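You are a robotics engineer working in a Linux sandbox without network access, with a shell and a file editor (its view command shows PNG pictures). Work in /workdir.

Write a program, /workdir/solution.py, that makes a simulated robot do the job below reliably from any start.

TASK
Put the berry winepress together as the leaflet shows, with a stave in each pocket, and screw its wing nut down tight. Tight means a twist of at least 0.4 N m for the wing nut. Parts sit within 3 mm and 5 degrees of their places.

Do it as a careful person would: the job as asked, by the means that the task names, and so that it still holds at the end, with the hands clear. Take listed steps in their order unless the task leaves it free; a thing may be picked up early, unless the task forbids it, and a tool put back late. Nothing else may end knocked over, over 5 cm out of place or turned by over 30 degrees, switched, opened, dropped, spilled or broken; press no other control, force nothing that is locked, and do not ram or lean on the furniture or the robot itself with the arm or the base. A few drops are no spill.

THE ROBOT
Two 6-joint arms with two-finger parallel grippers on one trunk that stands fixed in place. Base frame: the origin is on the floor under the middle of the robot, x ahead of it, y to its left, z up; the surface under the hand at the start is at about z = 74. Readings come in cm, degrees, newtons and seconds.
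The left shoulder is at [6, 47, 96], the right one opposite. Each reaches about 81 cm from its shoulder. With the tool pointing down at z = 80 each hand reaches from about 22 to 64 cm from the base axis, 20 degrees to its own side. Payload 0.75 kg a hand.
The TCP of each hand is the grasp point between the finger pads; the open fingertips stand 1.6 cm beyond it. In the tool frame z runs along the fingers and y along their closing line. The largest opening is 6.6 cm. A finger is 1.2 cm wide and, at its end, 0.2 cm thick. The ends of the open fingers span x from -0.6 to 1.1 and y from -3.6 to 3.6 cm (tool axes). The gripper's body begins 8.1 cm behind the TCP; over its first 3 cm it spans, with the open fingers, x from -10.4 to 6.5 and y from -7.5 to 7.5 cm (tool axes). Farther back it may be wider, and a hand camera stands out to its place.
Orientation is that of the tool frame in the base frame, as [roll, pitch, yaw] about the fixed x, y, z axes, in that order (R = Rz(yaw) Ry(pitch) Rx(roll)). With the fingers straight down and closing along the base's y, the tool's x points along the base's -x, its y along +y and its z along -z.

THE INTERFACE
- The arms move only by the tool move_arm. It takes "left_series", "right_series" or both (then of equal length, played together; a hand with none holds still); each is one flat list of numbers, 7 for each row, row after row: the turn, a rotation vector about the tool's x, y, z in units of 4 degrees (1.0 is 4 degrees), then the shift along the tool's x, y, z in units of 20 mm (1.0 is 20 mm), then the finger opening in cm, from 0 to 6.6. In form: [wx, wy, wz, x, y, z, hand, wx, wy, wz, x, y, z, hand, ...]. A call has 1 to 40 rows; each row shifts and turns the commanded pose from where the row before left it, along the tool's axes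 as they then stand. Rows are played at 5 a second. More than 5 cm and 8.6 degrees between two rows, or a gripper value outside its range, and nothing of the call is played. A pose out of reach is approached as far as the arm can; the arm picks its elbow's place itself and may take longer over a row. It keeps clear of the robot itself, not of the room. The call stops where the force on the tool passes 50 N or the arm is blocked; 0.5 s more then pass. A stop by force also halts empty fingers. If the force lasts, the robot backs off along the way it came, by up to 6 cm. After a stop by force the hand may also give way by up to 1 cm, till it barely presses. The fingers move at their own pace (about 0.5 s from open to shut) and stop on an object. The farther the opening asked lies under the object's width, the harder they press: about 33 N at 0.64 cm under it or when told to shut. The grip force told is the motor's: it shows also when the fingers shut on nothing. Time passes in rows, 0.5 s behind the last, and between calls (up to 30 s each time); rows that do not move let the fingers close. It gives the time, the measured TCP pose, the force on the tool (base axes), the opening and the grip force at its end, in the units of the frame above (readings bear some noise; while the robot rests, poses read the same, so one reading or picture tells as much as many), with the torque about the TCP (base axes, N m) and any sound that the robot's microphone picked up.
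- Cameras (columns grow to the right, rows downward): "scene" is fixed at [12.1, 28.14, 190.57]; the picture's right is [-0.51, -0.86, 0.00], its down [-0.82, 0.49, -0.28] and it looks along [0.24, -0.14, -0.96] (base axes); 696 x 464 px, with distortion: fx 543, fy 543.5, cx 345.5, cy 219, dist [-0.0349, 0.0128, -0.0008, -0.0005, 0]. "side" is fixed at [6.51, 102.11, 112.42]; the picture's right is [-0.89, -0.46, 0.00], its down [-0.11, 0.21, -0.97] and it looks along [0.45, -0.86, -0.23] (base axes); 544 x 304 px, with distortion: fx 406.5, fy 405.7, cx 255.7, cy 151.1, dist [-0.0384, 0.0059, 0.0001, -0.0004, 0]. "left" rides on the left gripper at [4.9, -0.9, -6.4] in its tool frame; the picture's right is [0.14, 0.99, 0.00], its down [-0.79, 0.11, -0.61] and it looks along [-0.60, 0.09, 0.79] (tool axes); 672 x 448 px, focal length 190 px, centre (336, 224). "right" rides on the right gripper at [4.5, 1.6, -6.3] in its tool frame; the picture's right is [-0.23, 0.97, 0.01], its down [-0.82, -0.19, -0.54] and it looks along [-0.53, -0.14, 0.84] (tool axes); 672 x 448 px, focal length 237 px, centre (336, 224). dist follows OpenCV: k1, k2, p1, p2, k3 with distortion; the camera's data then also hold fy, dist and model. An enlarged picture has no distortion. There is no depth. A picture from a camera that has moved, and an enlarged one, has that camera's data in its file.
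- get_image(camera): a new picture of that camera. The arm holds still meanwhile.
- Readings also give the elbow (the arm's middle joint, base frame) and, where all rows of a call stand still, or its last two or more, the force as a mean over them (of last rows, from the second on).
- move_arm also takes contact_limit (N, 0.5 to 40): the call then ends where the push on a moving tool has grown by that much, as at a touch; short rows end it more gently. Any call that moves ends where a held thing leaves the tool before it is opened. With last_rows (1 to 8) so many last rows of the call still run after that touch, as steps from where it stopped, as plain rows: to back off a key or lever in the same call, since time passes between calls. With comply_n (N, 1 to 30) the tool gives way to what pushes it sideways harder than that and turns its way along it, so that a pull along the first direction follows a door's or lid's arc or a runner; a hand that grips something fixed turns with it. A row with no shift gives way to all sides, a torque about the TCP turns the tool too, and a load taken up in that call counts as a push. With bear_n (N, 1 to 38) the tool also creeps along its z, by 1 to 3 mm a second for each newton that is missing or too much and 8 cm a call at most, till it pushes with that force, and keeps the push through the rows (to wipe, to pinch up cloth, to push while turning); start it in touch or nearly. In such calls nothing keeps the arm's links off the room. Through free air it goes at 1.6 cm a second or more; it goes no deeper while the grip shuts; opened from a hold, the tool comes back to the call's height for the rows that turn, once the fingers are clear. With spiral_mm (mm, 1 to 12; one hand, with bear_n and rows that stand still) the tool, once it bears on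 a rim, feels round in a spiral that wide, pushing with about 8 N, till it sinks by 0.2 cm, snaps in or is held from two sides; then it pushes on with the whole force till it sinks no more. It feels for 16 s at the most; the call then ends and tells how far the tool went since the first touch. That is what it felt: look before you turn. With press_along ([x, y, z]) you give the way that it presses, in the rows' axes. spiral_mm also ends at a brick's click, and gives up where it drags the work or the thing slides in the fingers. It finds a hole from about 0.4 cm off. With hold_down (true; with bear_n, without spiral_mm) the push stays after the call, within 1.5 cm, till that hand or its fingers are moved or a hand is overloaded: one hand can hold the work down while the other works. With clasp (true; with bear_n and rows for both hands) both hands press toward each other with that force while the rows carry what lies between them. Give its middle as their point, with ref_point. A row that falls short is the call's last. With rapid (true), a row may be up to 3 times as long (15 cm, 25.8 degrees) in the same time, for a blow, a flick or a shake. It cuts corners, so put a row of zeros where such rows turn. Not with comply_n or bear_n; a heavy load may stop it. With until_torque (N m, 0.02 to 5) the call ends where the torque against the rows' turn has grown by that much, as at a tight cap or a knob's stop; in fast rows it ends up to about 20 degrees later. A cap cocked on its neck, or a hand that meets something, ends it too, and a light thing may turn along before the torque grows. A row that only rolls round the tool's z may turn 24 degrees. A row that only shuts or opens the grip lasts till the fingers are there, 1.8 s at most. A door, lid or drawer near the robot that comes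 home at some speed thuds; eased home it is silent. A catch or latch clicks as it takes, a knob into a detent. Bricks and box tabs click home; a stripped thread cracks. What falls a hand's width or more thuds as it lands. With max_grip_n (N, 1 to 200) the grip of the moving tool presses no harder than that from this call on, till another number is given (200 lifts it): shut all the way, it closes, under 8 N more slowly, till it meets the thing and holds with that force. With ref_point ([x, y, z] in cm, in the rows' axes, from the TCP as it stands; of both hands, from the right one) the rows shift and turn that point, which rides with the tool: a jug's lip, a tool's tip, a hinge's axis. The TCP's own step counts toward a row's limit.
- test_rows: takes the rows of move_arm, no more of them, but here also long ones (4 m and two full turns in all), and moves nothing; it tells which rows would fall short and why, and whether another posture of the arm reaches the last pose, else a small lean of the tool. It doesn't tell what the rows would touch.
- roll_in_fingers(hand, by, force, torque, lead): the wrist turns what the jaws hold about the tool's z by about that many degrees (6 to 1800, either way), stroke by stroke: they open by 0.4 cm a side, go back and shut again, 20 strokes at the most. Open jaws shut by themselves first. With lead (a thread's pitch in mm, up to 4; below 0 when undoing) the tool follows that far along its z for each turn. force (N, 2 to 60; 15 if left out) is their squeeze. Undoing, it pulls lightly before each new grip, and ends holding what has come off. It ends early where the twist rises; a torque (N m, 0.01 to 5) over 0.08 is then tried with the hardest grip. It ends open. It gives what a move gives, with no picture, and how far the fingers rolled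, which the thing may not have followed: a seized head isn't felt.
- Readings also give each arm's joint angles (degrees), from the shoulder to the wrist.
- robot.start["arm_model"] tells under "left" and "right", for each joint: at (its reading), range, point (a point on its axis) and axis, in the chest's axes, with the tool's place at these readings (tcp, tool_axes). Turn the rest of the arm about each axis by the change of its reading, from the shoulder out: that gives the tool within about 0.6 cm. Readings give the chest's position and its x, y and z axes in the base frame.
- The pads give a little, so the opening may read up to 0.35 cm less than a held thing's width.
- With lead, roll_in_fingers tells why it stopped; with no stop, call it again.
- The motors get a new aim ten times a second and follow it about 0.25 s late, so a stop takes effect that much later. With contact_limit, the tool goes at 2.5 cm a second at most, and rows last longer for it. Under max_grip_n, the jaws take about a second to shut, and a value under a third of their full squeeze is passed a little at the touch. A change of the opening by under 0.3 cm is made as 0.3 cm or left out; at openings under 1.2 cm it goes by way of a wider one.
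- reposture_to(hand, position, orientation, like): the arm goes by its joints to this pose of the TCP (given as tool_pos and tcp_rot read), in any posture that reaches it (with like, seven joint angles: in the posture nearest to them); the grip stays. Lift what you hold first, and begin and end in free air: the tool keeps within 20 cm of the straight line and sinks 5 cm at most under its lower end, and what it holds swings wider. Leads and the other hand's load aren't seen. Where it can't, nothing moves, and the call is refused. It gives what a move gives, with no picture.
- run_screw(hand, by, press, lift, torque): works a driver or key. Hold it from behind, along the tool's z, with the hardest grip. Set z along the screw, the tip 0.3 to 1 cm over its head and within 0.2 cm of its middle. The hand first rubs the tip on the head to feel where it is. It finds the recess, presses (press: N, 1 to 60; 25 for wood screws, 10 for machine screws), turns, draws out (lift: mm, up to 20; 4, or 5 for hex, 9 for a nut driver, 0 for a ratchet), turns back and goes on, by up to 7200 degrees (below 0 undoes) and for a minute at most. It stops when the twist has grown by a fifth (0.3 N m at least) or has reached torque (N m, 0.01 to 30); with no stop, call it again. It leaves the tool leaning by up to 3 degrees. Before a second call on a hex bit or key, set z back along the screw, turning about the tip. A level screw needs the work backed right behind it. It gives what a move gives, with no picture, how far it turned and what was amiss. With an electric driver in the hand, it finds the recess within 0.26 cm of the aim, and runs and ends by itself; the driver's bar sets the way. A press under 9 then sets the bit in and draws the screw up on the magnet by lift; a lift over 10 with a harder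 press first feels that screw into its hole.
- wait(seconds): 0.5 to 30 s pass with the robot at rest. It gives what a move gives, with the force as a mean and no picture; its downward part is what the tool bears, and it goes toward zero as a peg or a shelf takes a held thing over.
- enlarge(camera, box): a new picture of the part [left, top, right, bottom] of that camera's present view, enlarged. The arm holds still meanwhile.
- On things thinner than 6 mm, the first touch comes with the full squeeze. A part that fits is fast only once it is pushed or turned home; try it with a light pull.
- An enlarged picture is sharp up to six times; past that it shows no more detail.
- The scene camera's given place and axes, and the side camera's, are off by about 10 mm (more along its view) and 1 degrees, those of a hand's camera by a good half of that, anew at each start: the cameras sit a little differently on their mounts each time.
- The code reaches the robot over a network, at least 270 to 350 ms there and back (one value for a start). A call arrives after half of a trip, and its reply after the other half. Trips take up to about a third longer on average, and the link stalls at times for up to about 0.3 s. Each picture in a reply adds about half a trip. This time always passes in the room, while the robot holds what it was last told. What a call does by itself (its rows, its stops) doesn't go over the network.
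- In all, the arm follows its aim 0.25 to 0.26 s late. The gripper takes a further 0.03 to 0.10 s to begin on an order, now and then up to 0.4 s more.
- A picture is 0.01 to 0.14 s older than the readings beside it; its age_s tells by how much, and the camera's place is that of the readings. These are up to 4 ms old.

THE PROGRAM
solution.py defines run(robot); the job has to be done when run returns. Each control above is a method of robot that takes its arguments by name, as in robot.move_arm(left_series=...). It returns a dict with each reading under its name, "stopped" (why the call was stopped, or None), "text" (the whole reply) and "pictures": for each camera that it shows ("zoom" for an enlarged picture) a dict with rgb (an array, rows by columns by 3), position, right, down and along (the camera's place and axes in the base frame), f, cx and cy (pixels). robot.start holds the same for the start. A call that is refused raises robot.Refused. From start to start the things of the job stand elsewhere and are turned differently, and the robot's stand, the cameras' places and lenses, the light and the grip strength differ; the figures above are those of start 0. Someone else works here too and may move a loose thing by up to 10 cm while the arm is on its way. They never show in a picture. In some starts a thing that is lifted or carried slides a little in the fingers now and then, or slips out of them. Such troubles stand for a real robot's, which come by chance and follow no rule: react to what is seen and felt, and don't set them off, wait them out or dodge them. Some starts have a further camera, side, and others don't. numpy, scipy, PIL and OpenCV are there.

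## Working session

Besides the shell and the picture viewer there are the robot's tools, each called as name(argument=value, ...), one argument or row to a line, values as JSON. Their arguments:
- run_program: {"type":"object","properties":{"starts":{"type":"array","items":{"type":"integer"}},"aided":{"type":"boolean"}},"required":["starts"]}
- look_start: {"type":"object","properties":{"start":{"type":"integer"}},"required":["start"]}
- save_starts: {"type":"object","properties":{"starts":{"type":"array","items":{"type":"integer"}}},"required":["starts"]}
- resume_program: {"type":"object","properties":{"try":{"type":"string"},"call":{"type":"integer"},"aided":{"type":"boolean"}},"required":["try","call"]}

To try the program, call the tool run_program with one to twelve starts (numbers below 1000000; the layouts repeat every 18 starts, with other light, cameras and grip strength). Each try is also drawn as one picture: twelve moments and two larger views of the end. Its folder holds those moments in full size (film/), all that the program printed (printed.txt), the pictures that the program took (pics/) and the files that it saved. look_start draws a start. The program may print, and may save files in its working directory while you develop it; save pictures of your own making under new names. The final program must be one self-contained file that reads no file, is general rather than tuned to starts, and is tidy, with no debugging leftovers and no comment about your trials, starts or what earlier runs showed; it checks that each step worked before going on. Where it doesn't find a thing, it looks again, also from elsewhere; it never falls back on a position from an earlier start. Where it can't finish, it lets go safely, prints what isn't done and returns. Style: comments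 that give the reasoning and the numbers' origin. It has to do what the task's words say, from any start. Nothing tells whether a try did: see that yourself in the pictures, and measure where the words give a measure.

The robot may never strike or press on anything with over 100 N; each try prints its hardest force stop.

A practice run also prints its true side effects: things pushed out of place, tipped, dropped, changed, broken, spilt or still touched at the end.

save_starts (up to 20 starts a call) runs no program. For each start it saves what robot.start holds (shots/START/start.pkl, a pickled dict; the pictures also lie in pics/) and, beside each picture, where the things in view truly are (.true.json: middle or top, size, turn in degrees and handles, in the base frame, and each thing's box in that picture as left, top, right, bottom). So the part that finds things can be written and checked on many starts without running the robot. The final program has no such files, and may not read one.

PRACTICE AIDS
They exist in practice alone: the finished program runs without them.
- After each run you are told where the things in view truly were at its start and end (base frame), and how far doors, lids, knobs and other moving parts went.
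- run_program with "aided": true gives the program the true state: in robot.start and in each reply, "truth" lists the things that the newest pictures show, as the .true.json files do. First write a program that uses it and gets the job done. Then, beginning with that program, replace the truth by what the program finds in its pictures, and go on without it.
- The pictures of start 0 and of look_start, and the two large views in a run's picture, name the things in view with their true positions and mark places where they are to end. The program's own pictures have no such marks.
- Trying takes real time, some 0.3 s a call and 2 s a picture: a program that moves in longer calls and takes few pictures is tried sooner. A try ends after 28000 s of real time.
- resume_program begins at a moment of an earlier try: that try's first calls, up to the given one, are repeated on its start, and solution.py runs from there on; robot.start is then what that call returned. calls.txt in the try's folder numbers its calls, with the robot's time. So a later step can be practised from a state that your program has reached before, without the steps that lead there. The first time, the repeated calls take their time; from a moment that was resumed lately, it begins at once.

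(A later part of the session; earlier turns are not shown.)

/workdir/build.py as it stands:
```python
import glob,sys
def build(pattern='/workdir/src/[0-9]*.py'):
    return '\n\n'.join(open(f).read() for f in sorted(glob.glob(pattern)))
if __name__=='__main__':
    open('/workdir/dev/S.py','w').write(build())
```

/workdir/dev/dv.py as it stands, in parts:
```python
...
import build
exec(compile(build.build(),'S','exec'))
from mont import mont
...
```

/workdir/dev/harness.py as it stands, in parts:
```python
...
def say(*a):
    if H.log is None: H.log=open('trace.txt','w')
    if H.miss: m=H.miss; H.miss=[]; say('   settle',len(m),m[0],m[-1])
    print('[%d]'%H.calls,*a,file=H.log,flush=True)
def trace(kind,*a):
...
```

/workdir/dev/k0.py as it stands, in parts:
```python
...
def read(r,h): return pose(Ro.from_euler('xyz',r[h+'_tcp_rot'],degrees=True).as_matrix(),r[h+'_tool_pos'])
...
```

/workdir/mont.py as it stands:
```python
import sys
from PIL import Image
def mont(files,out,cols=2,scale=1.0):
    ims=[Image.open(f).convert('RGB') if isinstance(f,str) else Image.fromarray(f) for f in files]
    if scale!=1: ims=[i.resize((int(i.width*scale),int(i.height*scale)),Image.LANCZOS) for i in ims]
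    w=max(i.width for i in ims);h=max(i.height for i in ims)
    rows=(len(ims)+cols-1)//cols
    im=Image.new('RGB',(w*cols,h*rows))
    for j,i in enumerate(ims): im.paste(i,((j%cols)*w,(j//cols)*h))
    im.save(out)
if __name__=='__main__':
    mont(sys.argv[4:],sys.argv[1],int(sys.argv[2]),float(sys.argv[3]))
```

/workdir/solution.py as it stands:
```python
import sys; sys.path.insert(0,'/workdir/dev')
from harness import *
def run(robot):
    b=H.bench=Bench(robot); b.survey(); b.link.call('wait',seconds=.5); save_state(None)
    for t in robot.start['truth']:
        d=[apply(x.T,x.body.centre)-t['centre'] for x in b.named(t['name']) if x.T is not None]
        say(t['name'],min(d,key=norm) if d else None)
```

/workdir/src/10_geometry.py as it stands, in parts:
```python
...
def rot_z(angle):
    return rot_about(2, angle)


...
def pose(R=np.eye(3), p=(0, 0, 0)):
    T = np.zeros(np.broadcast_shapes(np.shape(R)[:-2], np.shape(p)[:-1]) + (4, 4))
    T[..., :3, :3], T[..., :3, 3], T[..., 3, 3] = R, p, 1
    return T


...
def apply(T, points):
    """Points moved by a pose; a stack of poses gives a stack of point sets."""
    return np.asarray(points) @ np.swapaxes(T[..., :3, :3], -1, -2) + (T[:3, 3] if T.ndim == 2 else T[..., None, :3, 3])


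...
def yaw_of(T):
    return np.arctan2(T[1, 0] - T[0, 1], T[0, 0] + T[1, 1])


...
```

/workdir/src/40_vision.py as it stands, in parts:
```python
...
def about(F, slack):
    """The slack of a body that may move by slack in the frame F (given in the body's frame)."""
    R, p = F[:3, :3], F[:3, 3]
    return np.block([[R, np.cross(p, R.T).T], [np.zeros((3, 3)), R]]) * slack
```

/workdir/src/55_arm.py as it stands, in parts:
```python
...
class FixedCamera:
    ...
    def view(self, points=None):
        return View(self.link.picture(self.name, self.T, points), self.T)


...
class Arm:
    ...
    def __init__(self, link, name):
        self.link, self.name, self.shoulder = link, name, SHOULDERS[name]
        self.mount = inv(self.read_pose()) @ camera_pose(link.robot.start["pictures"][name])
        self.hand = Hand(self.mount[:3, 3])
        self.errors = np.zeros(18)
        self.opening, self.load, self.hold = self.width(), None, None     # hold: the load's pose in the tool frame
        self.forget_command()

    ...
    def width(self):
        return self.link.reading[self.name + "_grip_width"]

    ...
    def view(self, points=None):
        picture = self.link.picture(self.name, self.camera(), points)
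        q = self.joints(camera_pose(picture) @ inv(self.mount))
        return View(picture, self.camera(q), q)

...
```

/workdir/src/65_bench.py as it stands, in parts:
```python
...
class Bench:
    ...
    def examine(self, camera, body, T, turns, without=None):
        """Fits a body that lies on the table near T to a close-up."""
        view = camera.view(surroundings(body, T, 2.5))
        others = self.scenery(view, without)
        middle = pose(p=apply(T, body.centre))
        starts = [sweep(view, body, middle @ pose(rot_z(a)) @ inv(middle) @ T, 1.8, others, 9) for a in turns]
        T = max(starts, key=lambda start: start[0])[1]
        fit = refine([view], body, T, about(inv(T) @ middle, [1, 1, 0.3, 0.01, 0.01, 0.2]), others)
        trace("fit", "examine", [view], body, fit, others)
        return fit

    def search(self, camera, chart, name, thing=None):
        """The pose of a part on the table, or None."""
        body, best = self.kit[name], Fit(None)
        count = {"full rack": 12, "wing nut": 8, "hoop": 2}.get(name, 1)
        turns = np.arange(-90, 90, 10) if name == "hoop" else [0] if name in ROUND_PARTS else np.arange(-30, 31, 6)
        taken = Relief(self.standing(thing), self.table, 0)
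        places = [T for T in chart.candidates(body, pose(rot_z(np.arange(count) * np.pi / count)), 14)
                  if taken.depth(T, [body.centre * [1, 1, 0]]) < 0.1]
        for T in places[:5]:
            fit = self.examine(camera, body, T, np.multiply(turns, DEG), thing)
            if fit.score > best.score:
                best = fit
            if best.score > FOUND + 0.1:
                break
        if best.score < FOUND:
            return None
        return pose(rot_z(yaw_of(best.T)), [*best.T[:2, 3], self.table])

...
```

run_program(
  starts=[1,11,3],
  aided=true,
)

```text
start 1: the program crashed; ended at 18 s after 10 calls; force stops 0; side effects: none; picture: runs/011_start1/film.png
truly, at the start (base frame, cm): stave middle [37.8, 27.4, 78.8], turned 85.0 degrees; stave middle [37.5, 23.6, 78.8], turned 85.0 degrees; stave middle [37.2, 19.7, 78.8], turned -97.0 degrees; stave middle [36.8, 15.9, 78.8], turned 85.0 degrees; stave middle [36.5, 12.1, 78.8], turned 85.0 degrees; stave middle [44.5, -25.7, 78.8], turned 62.0 degrees; stave middle [42.7, -29.1, 78.8], turned 62.0 degrees; stave middle [40.9, -32.5, 78.8], turned 62.0 degrees; stave middle [39.2, -35.9, 78.8], turned 62.0 degrees; stave middle [37.4, -39.3, 78.8], turned -116.0 degrees; drain disc middle [54.4, 26.0, 75.1], turned 180.0 degrees; pressing plate middle [36.9, 3.3, 75.9], turned 47.0 degrees; spacer block middle [34.7, -52.1, 75.5], turned -76.0 degrees; thrust collar middle [54.0, -24.8, 74.8], turned -112.0 degrees; hoop middle [58.4, 7.2, 75.9], turned 90.0 degrees; wing nut middle [61.8, -48.5, 75.8], turned -71.0 degrees
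truly, at the end (base frame, cm): stave middle [37.8, 27.4, 78.8], turned 85.0 degrees; stave middle [37.5, 23.6, 78.8], turned 85.0 degrees; stave middle [37.2, 19.7, 78.8], turned -97.0 degrees; stave middle [36.8, 15.9, 78.8], turned 85.0 degrees; stave middle [36.5, 12.1, 78.8], turned 85.0 degrees; stave middle [44.5, -25.7, 78.8], turned 62.0 degrees; stave middle [42.7, -29.1, 78.8], turned 62.0 degrees; stave middle [40.9, -32.5, 78.8], turned 62.0 degrees; stave middle [39.2, -35.9, 78.8], turned 62.0 degrees; stave middle [37.4, -39.3, 78.8], turned -116.0 degrees; drain disc middle [54.4, 26.0, 75.1], turned 180.0 degrees; pressing plate middle [36.9, 3.3, 75.9], turned 47.0 degrees; spacer block middle [34.7, -52.1, 75.5], turned -76.0 degrees; thrust collar middle [54.0, -24.8, 74.8], turned -112.0 degrees; hoop middle [58.4, 7.2, 75.9], turned 90.0 degrees; wing nut middle [61.8, -48.5, 75.8], turned -71.0 degrees
Traceback (most recent call last):
  File "solution.py", line 4, in run
    b=H.bench=Bench(robot); b.survey(); b.link.call('wait',seconds=.5); save_state(None)
                            ~~~~~~~~^^
  File "S", line 1032, in survey
  File "S", line 1079, in calibrate
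  File "S", line 1047, in viewpoints
  File "S", line 75, in apply
TypeError: 'NoneType' object is not subscriptable

start 11: the program crashed; ended at 2 s after 2 calls; force stops 0; side effects: none; picture: runs/011_start11/film.png
truly, at the start (base frame, cm): stave middle [45.7, 29.0, 77.9], turned 85.0 degrees; stave middle [45.2, 25.2, 77.9], turned 83.0 degrees; stave middle [44.8, 21.4, 77.9], turned 83.0 degrees; stave middle [44.3, 17.5, 77.9], turned 83.0 degrees; stave middle [43.9, 13.7, 77.9], turned 83.0 degrees; stave middle [47.2, -13.8, 77.9], turned 105.0 degrees; stave middle [48.2, -17.5, 77.9], turned 105.0 degrees; stave middle [49.2, -21.2, 77.9], turned 105.0 degrees; stave middle [50.1, -25.0, 77.9], turned 105.0 degrees; stave middle [51.1, -28.7, 77.9], turned 105.0 degrees; drain disc middle [63.3, -23.1, 74.2], turned 29.0 degrees; pressing plate middle [41.2, 4.1, 75.0], turned -127.0 degrees; spacer block middle [56.4, 45.7, 74.6], turned 59.0 degrees; thrust collar middle [49.7, -43.1, 73.9], turned 162.0 degrees; hoop middle [65.7, 14.7, 75.0], turned -167.0 degrees; wing nut middle [42.4, -39.3, 74.9], turned -116.0 degrees
truly, at the end (base frame, cm): stave middle [45.7, 29.0, 77.9], turned 85.0 degrees; stave middle [45.2, 25.2, 77.9], turned 83.0 degrees; stave middle [44.8, 21.4, 77.9], turned 83.0 degrees; stave middle [44.3, 17.5, 77.9], turned 83.0 degrees; stave middle [43.9, 13.7, 77.9], turned 83.0 degrees; stave middle [47.2, -13.8, 77.9], turned 105.0 degrees; stave middle [48.2, -17.5, 77.9], turned 105.0 degrees; stave middle [49.2, -21.2, 77.9], turned 105.0 degrees; stave middle [50.1, -25.0, 77.9], turned 105.0 degrees; stave middle [51.1, -28.7, 77.9], turned 105.0 degrees; drain disc middle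 [63.3, -23.1, 74.2], turned 29.0 degrees; pressing plate middle [41.2, 4.1, 75.0], turned -127.0 degrees; spacer block middle [56.4, 45.7, 74.6], turned 59.0 degrees; thrust collar middle [49.7, -43.1, 73.9], turned 162.0 degrees; hoop middle [65.7, 14.7, 75.0], turned -167.0 degrees; wing nut middle [42.4, -39.3, 74.9], turned -116.0 degrees
Traceback (most recent call last):
  File "S", line 691, in call
Refused: 6.61 is not a number from 0 to 6.6

During handling of the above exception, another exception occurred:

Traceback (most recent call last):
  File "solution.py", line 4, in run
    b=H.bench=Bench(robot); b.survey(); b.link.call('wait',seconds=.5); save_state(None)
                            ~~~~~~~~^^
  File "S", line 1028, in survey
  File "S", line 994, in fold
  File "S", line 988, in travel
  File "S", line 835, in follow
  File "S", line 822, in send
  File "S", line 693, in call
dv.Trouble: move_arm was refused: 6.61 is not a number from 0 to 6.6

start 3: the program crashed; ended at 234 s after 70 calls; force stops 0; side effects: none; picture: runs/011_start3/film.png
truly, at the start (base frame, cm): stave middle [28.9, 38.9, 79.4], turned 111.0 degrees; stave middle [30.3, 35.3, 79.4], turned 111.0 degrees; stave middle [31.8, 31.6, 79.4], turned 111.0 degrees; stave middle [33.2, 28.0, 79.4], turned 111.0 degrees; stave middle [34.6, 24.3, 79.4], turned 109.0 degrees; stave middle [36.5, -10.6, 79.4], turned 98.0 degrees; stave middle [37.3, -14.4, 79.4], turned 101.0 degrees; stave middle [38.1, -18.2, 79.4], turned 101.0 degrees; stave middle [38.9, -22.1, 79.4], turned 101.0 degrees; stave middle [39.6, -25.9, 79.4], turned 101.0 degrees; drain disc middle [46.7, 35.7, 75.5], turned -67.0 degrees; pressing plate middle [33.4, 9.7, 76.4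], turned 73.0 degrees; spacer block middle [43.9, -39.8, 75.9], turned 158.0 degrees; thrust collar middle [44.0, -4.2, 75.2], turned 56.0 degrees; hoop middle [66.4, -38.5, 76.4], turned -127.0 degrees; wing nut middle [50.8, -5.6, 76.3], turned 68.0 degrees
truly, at the end (base frame, cm): stave middle [28.9, 38.9, 79.4], turned 111.0 degrees; stave middle [30.3, 35.3, 79.4], turned 111.0 degrees; stave middle [31.8, 31.6, 79.4], turned 111.0 degrees; stave middle [33.2, 28.0, 79.4], turned 111.0 degrees; stave middle [34.6, 24.3, 79.4], turned 109.0 degrees; stave middle [36.5, -10.6, 79.4], turned 98.0 degrees; stave middle [37.3, -14.4, 79.4], turned 101.0 degrees; stave middle [38.1, -18.2, 79.4], turned 101.0 degrees; stave middle [38.9, -22.1, 79.4], turned 101.0 degrees; stave middle [39.6, -25.9, 79.4], turned 101.0 degrees; drain disc middle [46.7, 35.7, 75.5], turned -67.0 degrees; pressing plate middle [33.4, 9.7, 76.4], turned 73.0 degrees; spacer block middle [43.9, -39.8, 75.9], turned 158.0 degrees; thrust collar middle [44.0, -4.2, 75.2], turned 56.0 degrees; hoop middle [66.4, -38.5, 76.4], turned -127.0 degrees; wing nut middle [50.8, -5.6, 76.3], turned 68.0 degrees
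Traceback (most recent call last):
  File "solution.py", line 4, in run
    b=H.bench=Bench(robot); b.survey(); b.link.call('wait',seconds=.5); save_state(None)
                            ~~~~~~~~^^
  File "S", line 1038, in survey
ValueError: matmul: Input operand 0 does not have enough dimensions (has 0, gufunc core with signature (n?,k),(k,m?)->(n?,m?) requires 1)
```

```bash
cd /workdir; cut -c1-130 runs/011_start1/trace.txt; for s in 11 3; do grep -v calib\  runs/011_start$s/trace.txt | grep -v stave| cut -c1-100; done; tail -2 runs/011_start1/calls.txt; df -h . | tail -1
```

```text
[5] leaflet 0.7814343
[6]   fit 1 examine base 0.26 700 [51.28 -8.18 73.94] yaw -8.2 lean 0.1 sd [0.12 0.06 0.28]
[7]   fit 2 examine base 0.00 0 [92.07 15.32 74.  ] yaw -30.0 lean 0.0 sd [1. 1. 1.]
[8]   fit 3 examine base 0.04 700 [23.26 52.89 74.17] yaw -19.4 lean 0.0 sd [0.08 0.16 0.29]
[9]   fit 4 examine base 0.01 700 [27.29 62.06 74.19] yaw -0.2 lean 0.0 sd [0.11 0.21 0.29]
[10]   fit 5 examine base 0.00 0 [90.57  5.42 74.  ] yaw -30.0 lean 0.0 sd [1. 1. 1.]
[6] leaflet 0.6701446
[7]   fit 1 examine base 0.81 700 [50.65  8.69 74.45] yaw 5.5 lean 0.8 sd [0.04 0.04 0.17]
[63] calibrated [53.93  8.04 74.65] yaw 6.4 scale 0.9793 left 0.69 n 24
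[63]     [ 0.01  0.07 -0.32  1.15 -1.77 -2.76] [-0.31 -0.02  1.02] [-0.74 -0.2  -0.11] [-0.03  0.13 
[63]     [-0.37  0.31 -0.63  2.51 -2.85  2.6 ] [ 0.18 -0.25  0.09] [-0.31  0.07  0.1 ] [ 0.03 -0.13 
[64]   fit 26 anchor base 0.85 700 [51.11  8.22 77.1 ] yaw 5.7 lean 1.1 sd [0.05 0.05 0.23]
[65] leaflet 0.7149226
[66]   fit 27 examine full rack 0.39 700 [ 39.11 -17.83  74.57] yaw 101.7 lean 0.3 sd [0.03 0.06 0.1
[67]   fit 28 examine full rack 0.58 642 [32.6  32.09 74.58] yaw 111.2 lean 0.2 sd [0.09 0.04 0.16]
[68]   fit 29 examine full rack 0.39 700 [ 39.11 -17.83  74.57] yaw 101.7 lean 0.4 sd [0.03 0.06 0.1
[69]   fit 30 examine full rack 0.07 673 [20.34 44.63 74.88] yaw 96.2 lean 0.0 sd [0.18 0.12 0.29]
[70]   fit 31 examine full rack 0.06 683 [28.59  8.33 74.43] yaw 5.9 lean 0.0 sd [0.12 0.09 0.29]
9 17.1 s enlarge
10 17.8 s enlarge
/dev/vda        252G  3.0G   79G   4% /grep: runs/011_start11/trace.txt: No such file or directory
```

```bash
cd /workdir; cat > show.py <<'E'
import sys; from mont import mont
import cv2,numpy as np
run=sys.argv[1]; ims=[]
for n in sys.argv[2:]:
    im=cv2.imread(f'/workdir/runs/{run}/fits/{int(n):03d}.jpg')[...,::-1]
    ims+=[np.ascontiguousarray(im[:,i:i+672]) for i in range(0,im.shape[1],672)]
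n=len(ims); mont(ims,'/tmp/a.png',2 if n<=4 else 3 if n in(5,6,9) else 4,1 if n<=2 else .8 if n<=4 else .65 if n<=6 else .55)
E
python show.py 011_start3 26 27 28 10
```

```text
(no output)
```

View /tmp/a.png

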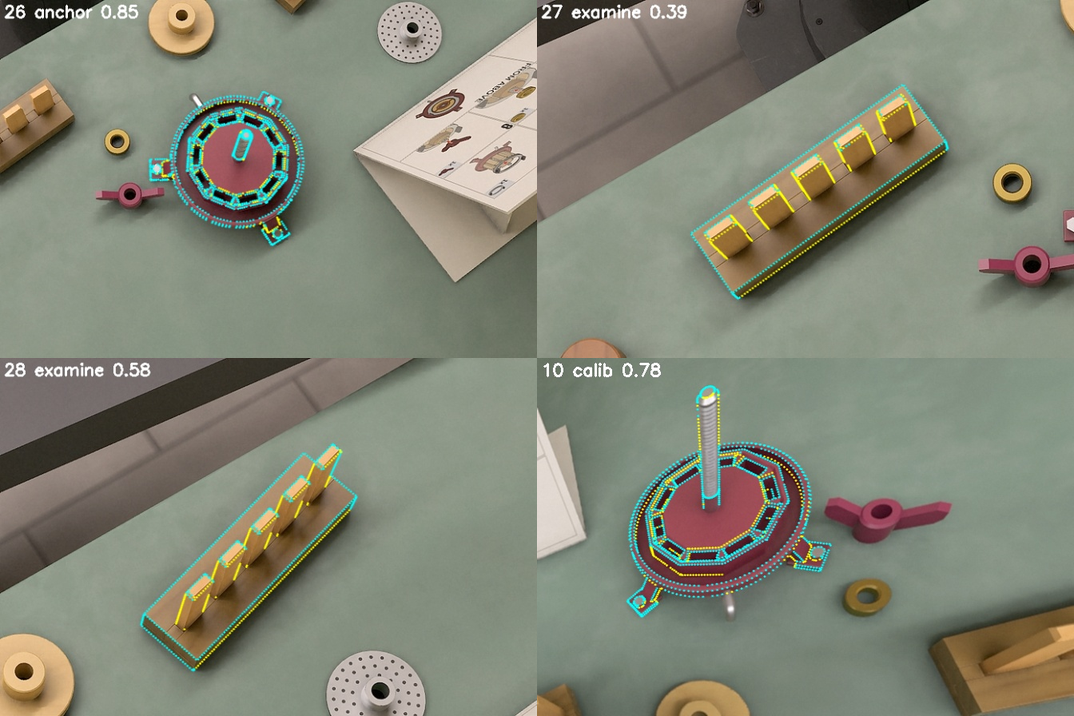

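```bash
cd /workdir; cat > dev/ed.py <<'E'
import glob
def sub(prefix,*pairs):
    p=glob.glob(f'/workdir/src/{prefix}*.py')[0] if prefix[0].isdigit() else '/workdir/'+prefix
    s=open(p).read()
    for a,b in zip(pairs[::2],pairs[1::2]):
        assert s.count(a)==1,(s.count(a),a)
        s=s.replace(a,b)
    open(p,'w').write(s)
def cut(prefix,start,end,new):
    p=glob.glob(f'/workdir/src/{prefix}*.py')[0] if prefix[0].isdigit() else '/workdir/'+prefix
    s=open(p).read(); assert s.count(start)==1,(s.count(start),start)
    i=s.index(start); j=s.index(end,i+1) if end else len(s)
    open(p,'w').write(s[:i]+new+s[j:])
E
cd dev; python - <<'E'
from ed import *
sub('55','self.opening, self.load, self.hold = self.width(), None, None     #','self.opening, self.load, self.hold = WIDE, None, None       #')
sub('65','''about(inv(T) @ middle, [1, 1, 0.3, 0.01, 0.01, 0.2]), others)
        trace("fit", "examine", [view], body, fit, others)
''','''about(inv(T) @ middle, [4, 4, 4, 0.01, 0.01, 0.2]), others)
        trace("fit", "examine", [view], body, fit, others)
        # One view tells the distance poorly, so the body goes along the line of sight to the table.
        eye, sight = view.T[:3, 3], apply(fit.T, body.centre) - view.T[:3, 3]
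        place = eye + sight * (middle[2, 3] - eye[2]) / sight[2]
        fit.T = pose(rot_z(yaw_of(fit.T @ inv(T))), place) @ pose(T[:3, :3]) @ pose(p=-body.centre)
''','''        if best.score < FOUND:
            return None
        return pose(rot_z(yaw_of(best.T)), [*best.T[:2, 3], self.table])''','''        return best.T if best.score > 0.3 else None''')
sub('dev/dv.py',"exec(compile(build.build(),'S','exec'))","open('/tmp/S%d.py'%os.getpid(),'w').write(build.build()); exec(compile(build.build(),'/tmp/S%d.py'%os.getpid(),'exec'))")
E
cat >> harness.py <<'E'
def guarded(f):
    def run(robot):
        try: f(robot)
        except Exception: say(traceback.format_exc()); print('EXC',traceback.format_exc()[-150:])
    return run
E
cd ..; sed -i 's/^def run/@guarded\ndef run/' solution.py
```

```text
(no output)
```

run_program(
  starts=[1,11],
  aided=true,
)

```text
start 1: the program ran to its end; ended at 225 s after 71 calls; force stops 0; side effects: none; picture: runs/012_start1/film.png
truly, at the start (base frame, cm): stave middle [37.8, 27.4, 78.8], turned 85.0 degrees; stave middle [37.5, 23.6, 78.8], turned 85.0 degrees; stave middle [37.2, 19.7, 78.8], turned -97.0 degrees; stave middle [36.8, 15.9, 78.8], turned 85.0 degrees; stave middle [36.5, 12.1, 78.8], turned 85.0 degrees; stave middle [44.5, -25.7, 78.8], turned 62.0 degrees; stave middle [42.7, -29.1, 78.8], turned 62.0 degrees; stave middle [40.9, -32.5, 78.8], turned 62.0 degrees; stave middle [39.2, -35.9, 78.8], turned 62.0 degrees; stave middle [37.4, -39.3, 78.8], turned -116.0 degrees; drain disc middle [54.4, 26.0, 75.1], turned 180.0 degrees; pressing plate middle [36.9, 3.3, 75.9], turned 47.0 degrees; spacer block middle [34.7, -52.1, 75.5], turned -76.0 degrees; thrust collar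 middle [54.0, -24.8, 74.8], turned -112.0 degrees; hoop middle [58.4, 7.2, 75.9], turned 90.0 degrees; wing nut middle [61.8, -48.5, 75.8], turned -71.0 degrees
truly, at the end (base frame, cm): stave middle [37.8, 27.4, 78.8], turned 85.0 degrees; stave middle [37.5, 23.6, 78.8], turned 85.0 degrees; stave middle [37.2, 19.7, 78.8], turned -97.0 degrees; stave middle [36.8, 15.9, 78.8], turned 85.0 degrees; stave middle [36.5, 12.1, 78.8], turned 85.0 degrees; stave middle [44.5, -25.7, 78.8], turned 62.0 degrees; stave middle [42.7, -29.1, 78.8], turned 62.0 degrees; stave middle [40.9, -32.5, 78.8], turned 62.0 degrees; stave middle [39.2, -35.9, 78.8], turned 62.0 degrees; stave middle [37.4, -39.3, 78.8], turned -116.0 degrees; drain disc middle [54.4, 26.0, 75.1], turned 180.0 degrees; pressing plate middle [36.9, 3.3, 75.9], turned 47.0 degrees; spacer block middle [34.7, -52.1, 75.5], turned -76.0 degrees; thrust collar middle [54.0, -24.8, 74.8], turned -112.0 degrees; hoop middle [58.4, 7.2, 75.9], turned 90.0 degrees; wing nut middle [61.8, -48.5, 75.8], turned -71.0 degrees

start 11: the program ran to its end; ended at 231 s after 78 calls; force stops 0; side effects: none; picture: runs/012_start11/film.png
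truly, at the start (base frame, cm): stave middle [45.7, 29.0, 77.9], turned 85.0 degrees; stave middle [45.2, 25.2, 77.9], turned 83.0 degrees; stave middle [44.8, 21.4, 77.9], turned 83.0 degrees; stave middle [44.3, 17.5, 77.9], turned 83.0 degrees; stave middle [43.9, 13.7, 77.9], turned 83.0 degrees; stave middle [47.2, -13.8, 77.9], turned 105.0 degrees; stave middle [48.2, -17.5, 77.9], turned 105.0 degrees; stave middle [49.2, -21.2, 77.9], turned 105.0 degrees; stave middle [50.1, -25.0, 77.9], turned 105.0 degrees; stave middle [51.1, -28.7, 77.9], turned 105.0 degrees; drain disc middle [63.3, -23.1, 74.2], turned 29.0 degrees; pressing plate middle [41.2, 4.1, 75.0], turned -127.0 degrees; spacer block middle [56.4, 45.7, 74.6], turned 59.0 degrees; thrust collar middle [49.7, -43.1, 73.9], turned 162.0 degrees; hoop middle [65.7, 14.7, 75.0], turned -167.0 degrees; wing nut middle [42.4, -39.3, 74.9], turned -116.0 degrees
truly, at the end (base frame, cm): stave middle [45.7, 29.0, 77.9], turned 85.0 degrees; stave middle [45.2, 25.2, 77.9], turned 83.0 degrees; stave middle [44.8, 21.4, 77.9], turned 83.0 degrees; stave middle [44.3, 17.5, 77.9], turned 83.0 degrees; stave middle [43.9, 13.7, 77.9], turned 83.0 degrees; stave middle [47.2, -13.8, 77.9], turned 105.0 degrees; stave middle [48.2, -17.5, 77.9], turned 105.0 degrees; stave middle [49.2, -21.2, 77.9], turned 105.0 degrees; stave middle [50.1, -25.0, 77.9], turned 105.0 degrees; stave middle [51.1, -28.7, 77.9], turned 105.0 degrees; drain disc middle [63.3, -23.1, 74.2], turned 29.0 degrees; pressing plate middle [41.2, 4.1, 75.0], turned -127.0 degrees; spacer block middle [56.4, 45.7, 74.6], turned 59.0 degrees; thrust collar middle [49.7, -43.1, 73.9], turned 162.0 degrees; hoop middle [65.7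, 14.7, 75.0], turned -167.0 degrees; wing nut middle [42.4, -39.3, 74.9], turned -116.0 degrees
```

```bash
cd /workdir; for s in 1 11; do grep calib\  runs/012_start$s/trace.txt | awk '{printf "%s ",$6}'; grep -v calib\  runs/012_start$s/trace.txt | cut -c1-140 | sed 's/ lean.*//'; done; tail -1 runs/012_start1/calls.txt
```

```text
0.78 0.18 0.77 0.82 0.78 0.70 0.16 0.79 0.81 0.77 0.82 0.70 0.81 0.78 0.80 0.79 0.81 0.80 0.79 0.80 0.85 0.81 0.76 0.82 [5] leaflet 0.7807354
[6]   fit 1 examine base 0.82 700 [53.27 -8.51 67.39] yaw -8.5
[60] calibrated [53.12 -9.12 74.3 ] yaw -7.6 scale 0.9601 left 0.50 n 22
[60]     [ 0.3  -0.3  -0.23 -0.53  0.44  1.56] [ 0.33 -0.72 -0.18] [ 0.13 -0.55  0.06] [ 0.03  0.06 -0.02] [-0.12  0.31  0.07]
[60]     [ 0.05 -0.31 -0.1   0.48 -0.94  3.76] [-0.02  0.84  0.6 ] [-0.21 -0.34  0.15] [-0.03 -0.06  0.02] [0.06 0.24 0.01]
[61]   fit 26 anchor base 0.78 700 [51.48 -8.12 72.54] yaw -8.4
[62] leaflet 0.7824899
[63]   fit 27 examine full rack 0.86 700 [ 41.27 -32.48  73.99] yaw 62.4
[64]   fit 28 examine full rack 0.69 700 [37.32 19.91 74.08] yaw 85.0
[65]   fit 29 examine hoop 0.83 527 [58.5   7.33 74.36] yaw 0.0
[66]   fit 30 examine pressing plate 0.61 347 [37.14  3.49 73.86] yaw 0.0
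[67]   fit 31 examine drain disc 0.82 235 [54.66 26.23 73.93] yaw -0.0
[68]   fit 32 examine spacer block 0.88 156 [ 35.04 -52.17  73.96] yaw -0.0
[69]   fit 33 examine wing nut 0.98 180 [ 62.14 -48.34  74.22] yaw 109.6
[70]   fit 34 examine thrust collar 0.86 125 [ 54.48 -24.76  73.71] yaw 0.0
[71] state saved at t 225.1
[71] stave [0.13 0.12 0.11]
[71] stave [0.09 0.1  0.11]
[71] stave [0.05 0.17 0.11]
[71] stave [0.11 0.15 0.11]
[71] stave [0.08 0.12 0.11]
[71] stave [0.22 0.14 0.11]
[71] stave [0.23 0.13 0.11]
[71] stave [0.25 0.13 0.11]
[71] stave [0.17 0.13 0.11]
[71] stave [0.19 0.13 0.11]
[71] drain disc [0.12 0.15 0.07]
[71] pressing plate [0.14 0.18 0.13]
[71] spacer block [0.27 0.08 0.05]
[71] thrust collar [0.26 0.16 0.08]
[71] hoop [0.12 0.13 0.13]
[71] wing nut [0.3  0.2  0.14]
0.79 0.82 0.81 0.73 0.76 0.77 0.80 0.80 0.78 0.82 0.76 0.77 0.78 0.78 0.67 0.80 0.76 0.81 0.82 0.83 0.84 0.83 0.80 0.78 [5] leaflet 0.7836673
[6]   fit 1 examine base 0.80 700 [59.6   3.57 68.12] yaw -6.0
[59] calibrated [58.04  3.72 73.3 ] yaw -6.3 scale 0.9634 left 0.51 n 24
[59]     [-0.55 -0.15  0.    1.28 -0.27  1.33] [ 0.29 -0.33 -0.59] [0.41 0.65 0.05] [-0.01 -0.15 -0.03] [ 0.05  0.12 -0.14]
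[59]     [ 0.36 -0.19  0.42 -2.46  0.73 -1.51] [-0.84  0.45 -0.13] [-0.47  0.41 -0.06] [0.01 0.15 0.03] [-0.2  -0.01  0.09]
[60]   fit 26 anchor base 0.81 700 [59.22  3.05 72.76] yaw -6.0
[61] leaflet 0.8046674
[62]   fit 27 examine full rack 0.57 700 [ 48.88 -21.53  73.35] yaw 104.3
[63]   fit 28 examine full rack 0.51 700 [44.69 21.13 73.24] yaw 83.0
[64]   fit 29 examine full rack 0.21 700 [43.34  9.44 74.21] yaw 83.0
[65]   fit 30 examine full rack 0.01 700 [21.29 12.81 73.42] yaw -12.1
[66]   fit 31 examine full rack 0.04 677 [24.73 42.59 73.56] yaw -6.3
[67]   fit 32 examine full rack 0.05 675 [25.72 52.03 73.33] yaw -6.3
[68]   fit 33 examine hoop 0.03 553 [ 32.14 -35.23  73.09] yaw 9.2
[69]   fit 34 examine hoop 0.09 470 [ 89.43 -60.7   73.15] yaw 82.6
[70]   fit 35 examine hoop 0.05 557 [ 33.86 -16.69  73.73] yaw 81.8
[71]   fit 36 examine hoop 0.04 556 [32.23 -8.8  73.16] yaw 130.4
[72]   fit 37 examine hoop 0.03 563 [ 31.03 -45.82  73.27] yaw 140.3
[73]   fit 38 examine pressing plate 0.69 341 [41.04  3.88 73.  ] yaw -0.0
[74]   fit 39 examine drain disc 0.85 228 [ 63.16 -23.51  72.42] yaw 0.0
[75]   fit 40 examine spacer block 0.80 167 [56.45 45.56 72.93] yaw 0.0
[76]   fit 41 examine wing nut 0.80 198 [ 42.01 -39.67  72.99] yaw 63.8
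[77]   fit 42 examine thrust collar 0.77 121 [ 49.36 -43.59  72.77] yaw 0.0
[78] state saved at t 231.3
[78] stave [-0.06 -0.23  0.03]
[78] stave [-0.03 -0.26  0.03]
[78] stave [-0.1  -0.28  0.03]
[78] stave [-0.07 -0.21  0.03]
[78] stave [-0.14 -0.23  0.03]
[78] stave [-0.22 -0.26  0.03]
[78] stave [-0.27 -0.3   0.03]
[78] stave [-0.32 -0.33  0.03]
[78] stave [-0.26 -0.27  0.03]
[78] stave [-0.31 -0.3   0.03]
[78] drain disc [-0.24 -0.33 -0.03]
[78] pressing plate [-0.14 -0.25  0.04]
[78] spacer block [ 0.02 -0.32 -0.04]
[78] thrust collar [-0.34 -0.35 -0.02]
[78] hoop None
[78] wing nut [-0.37 -0.3   0.05]
71 225.1 s wait
```

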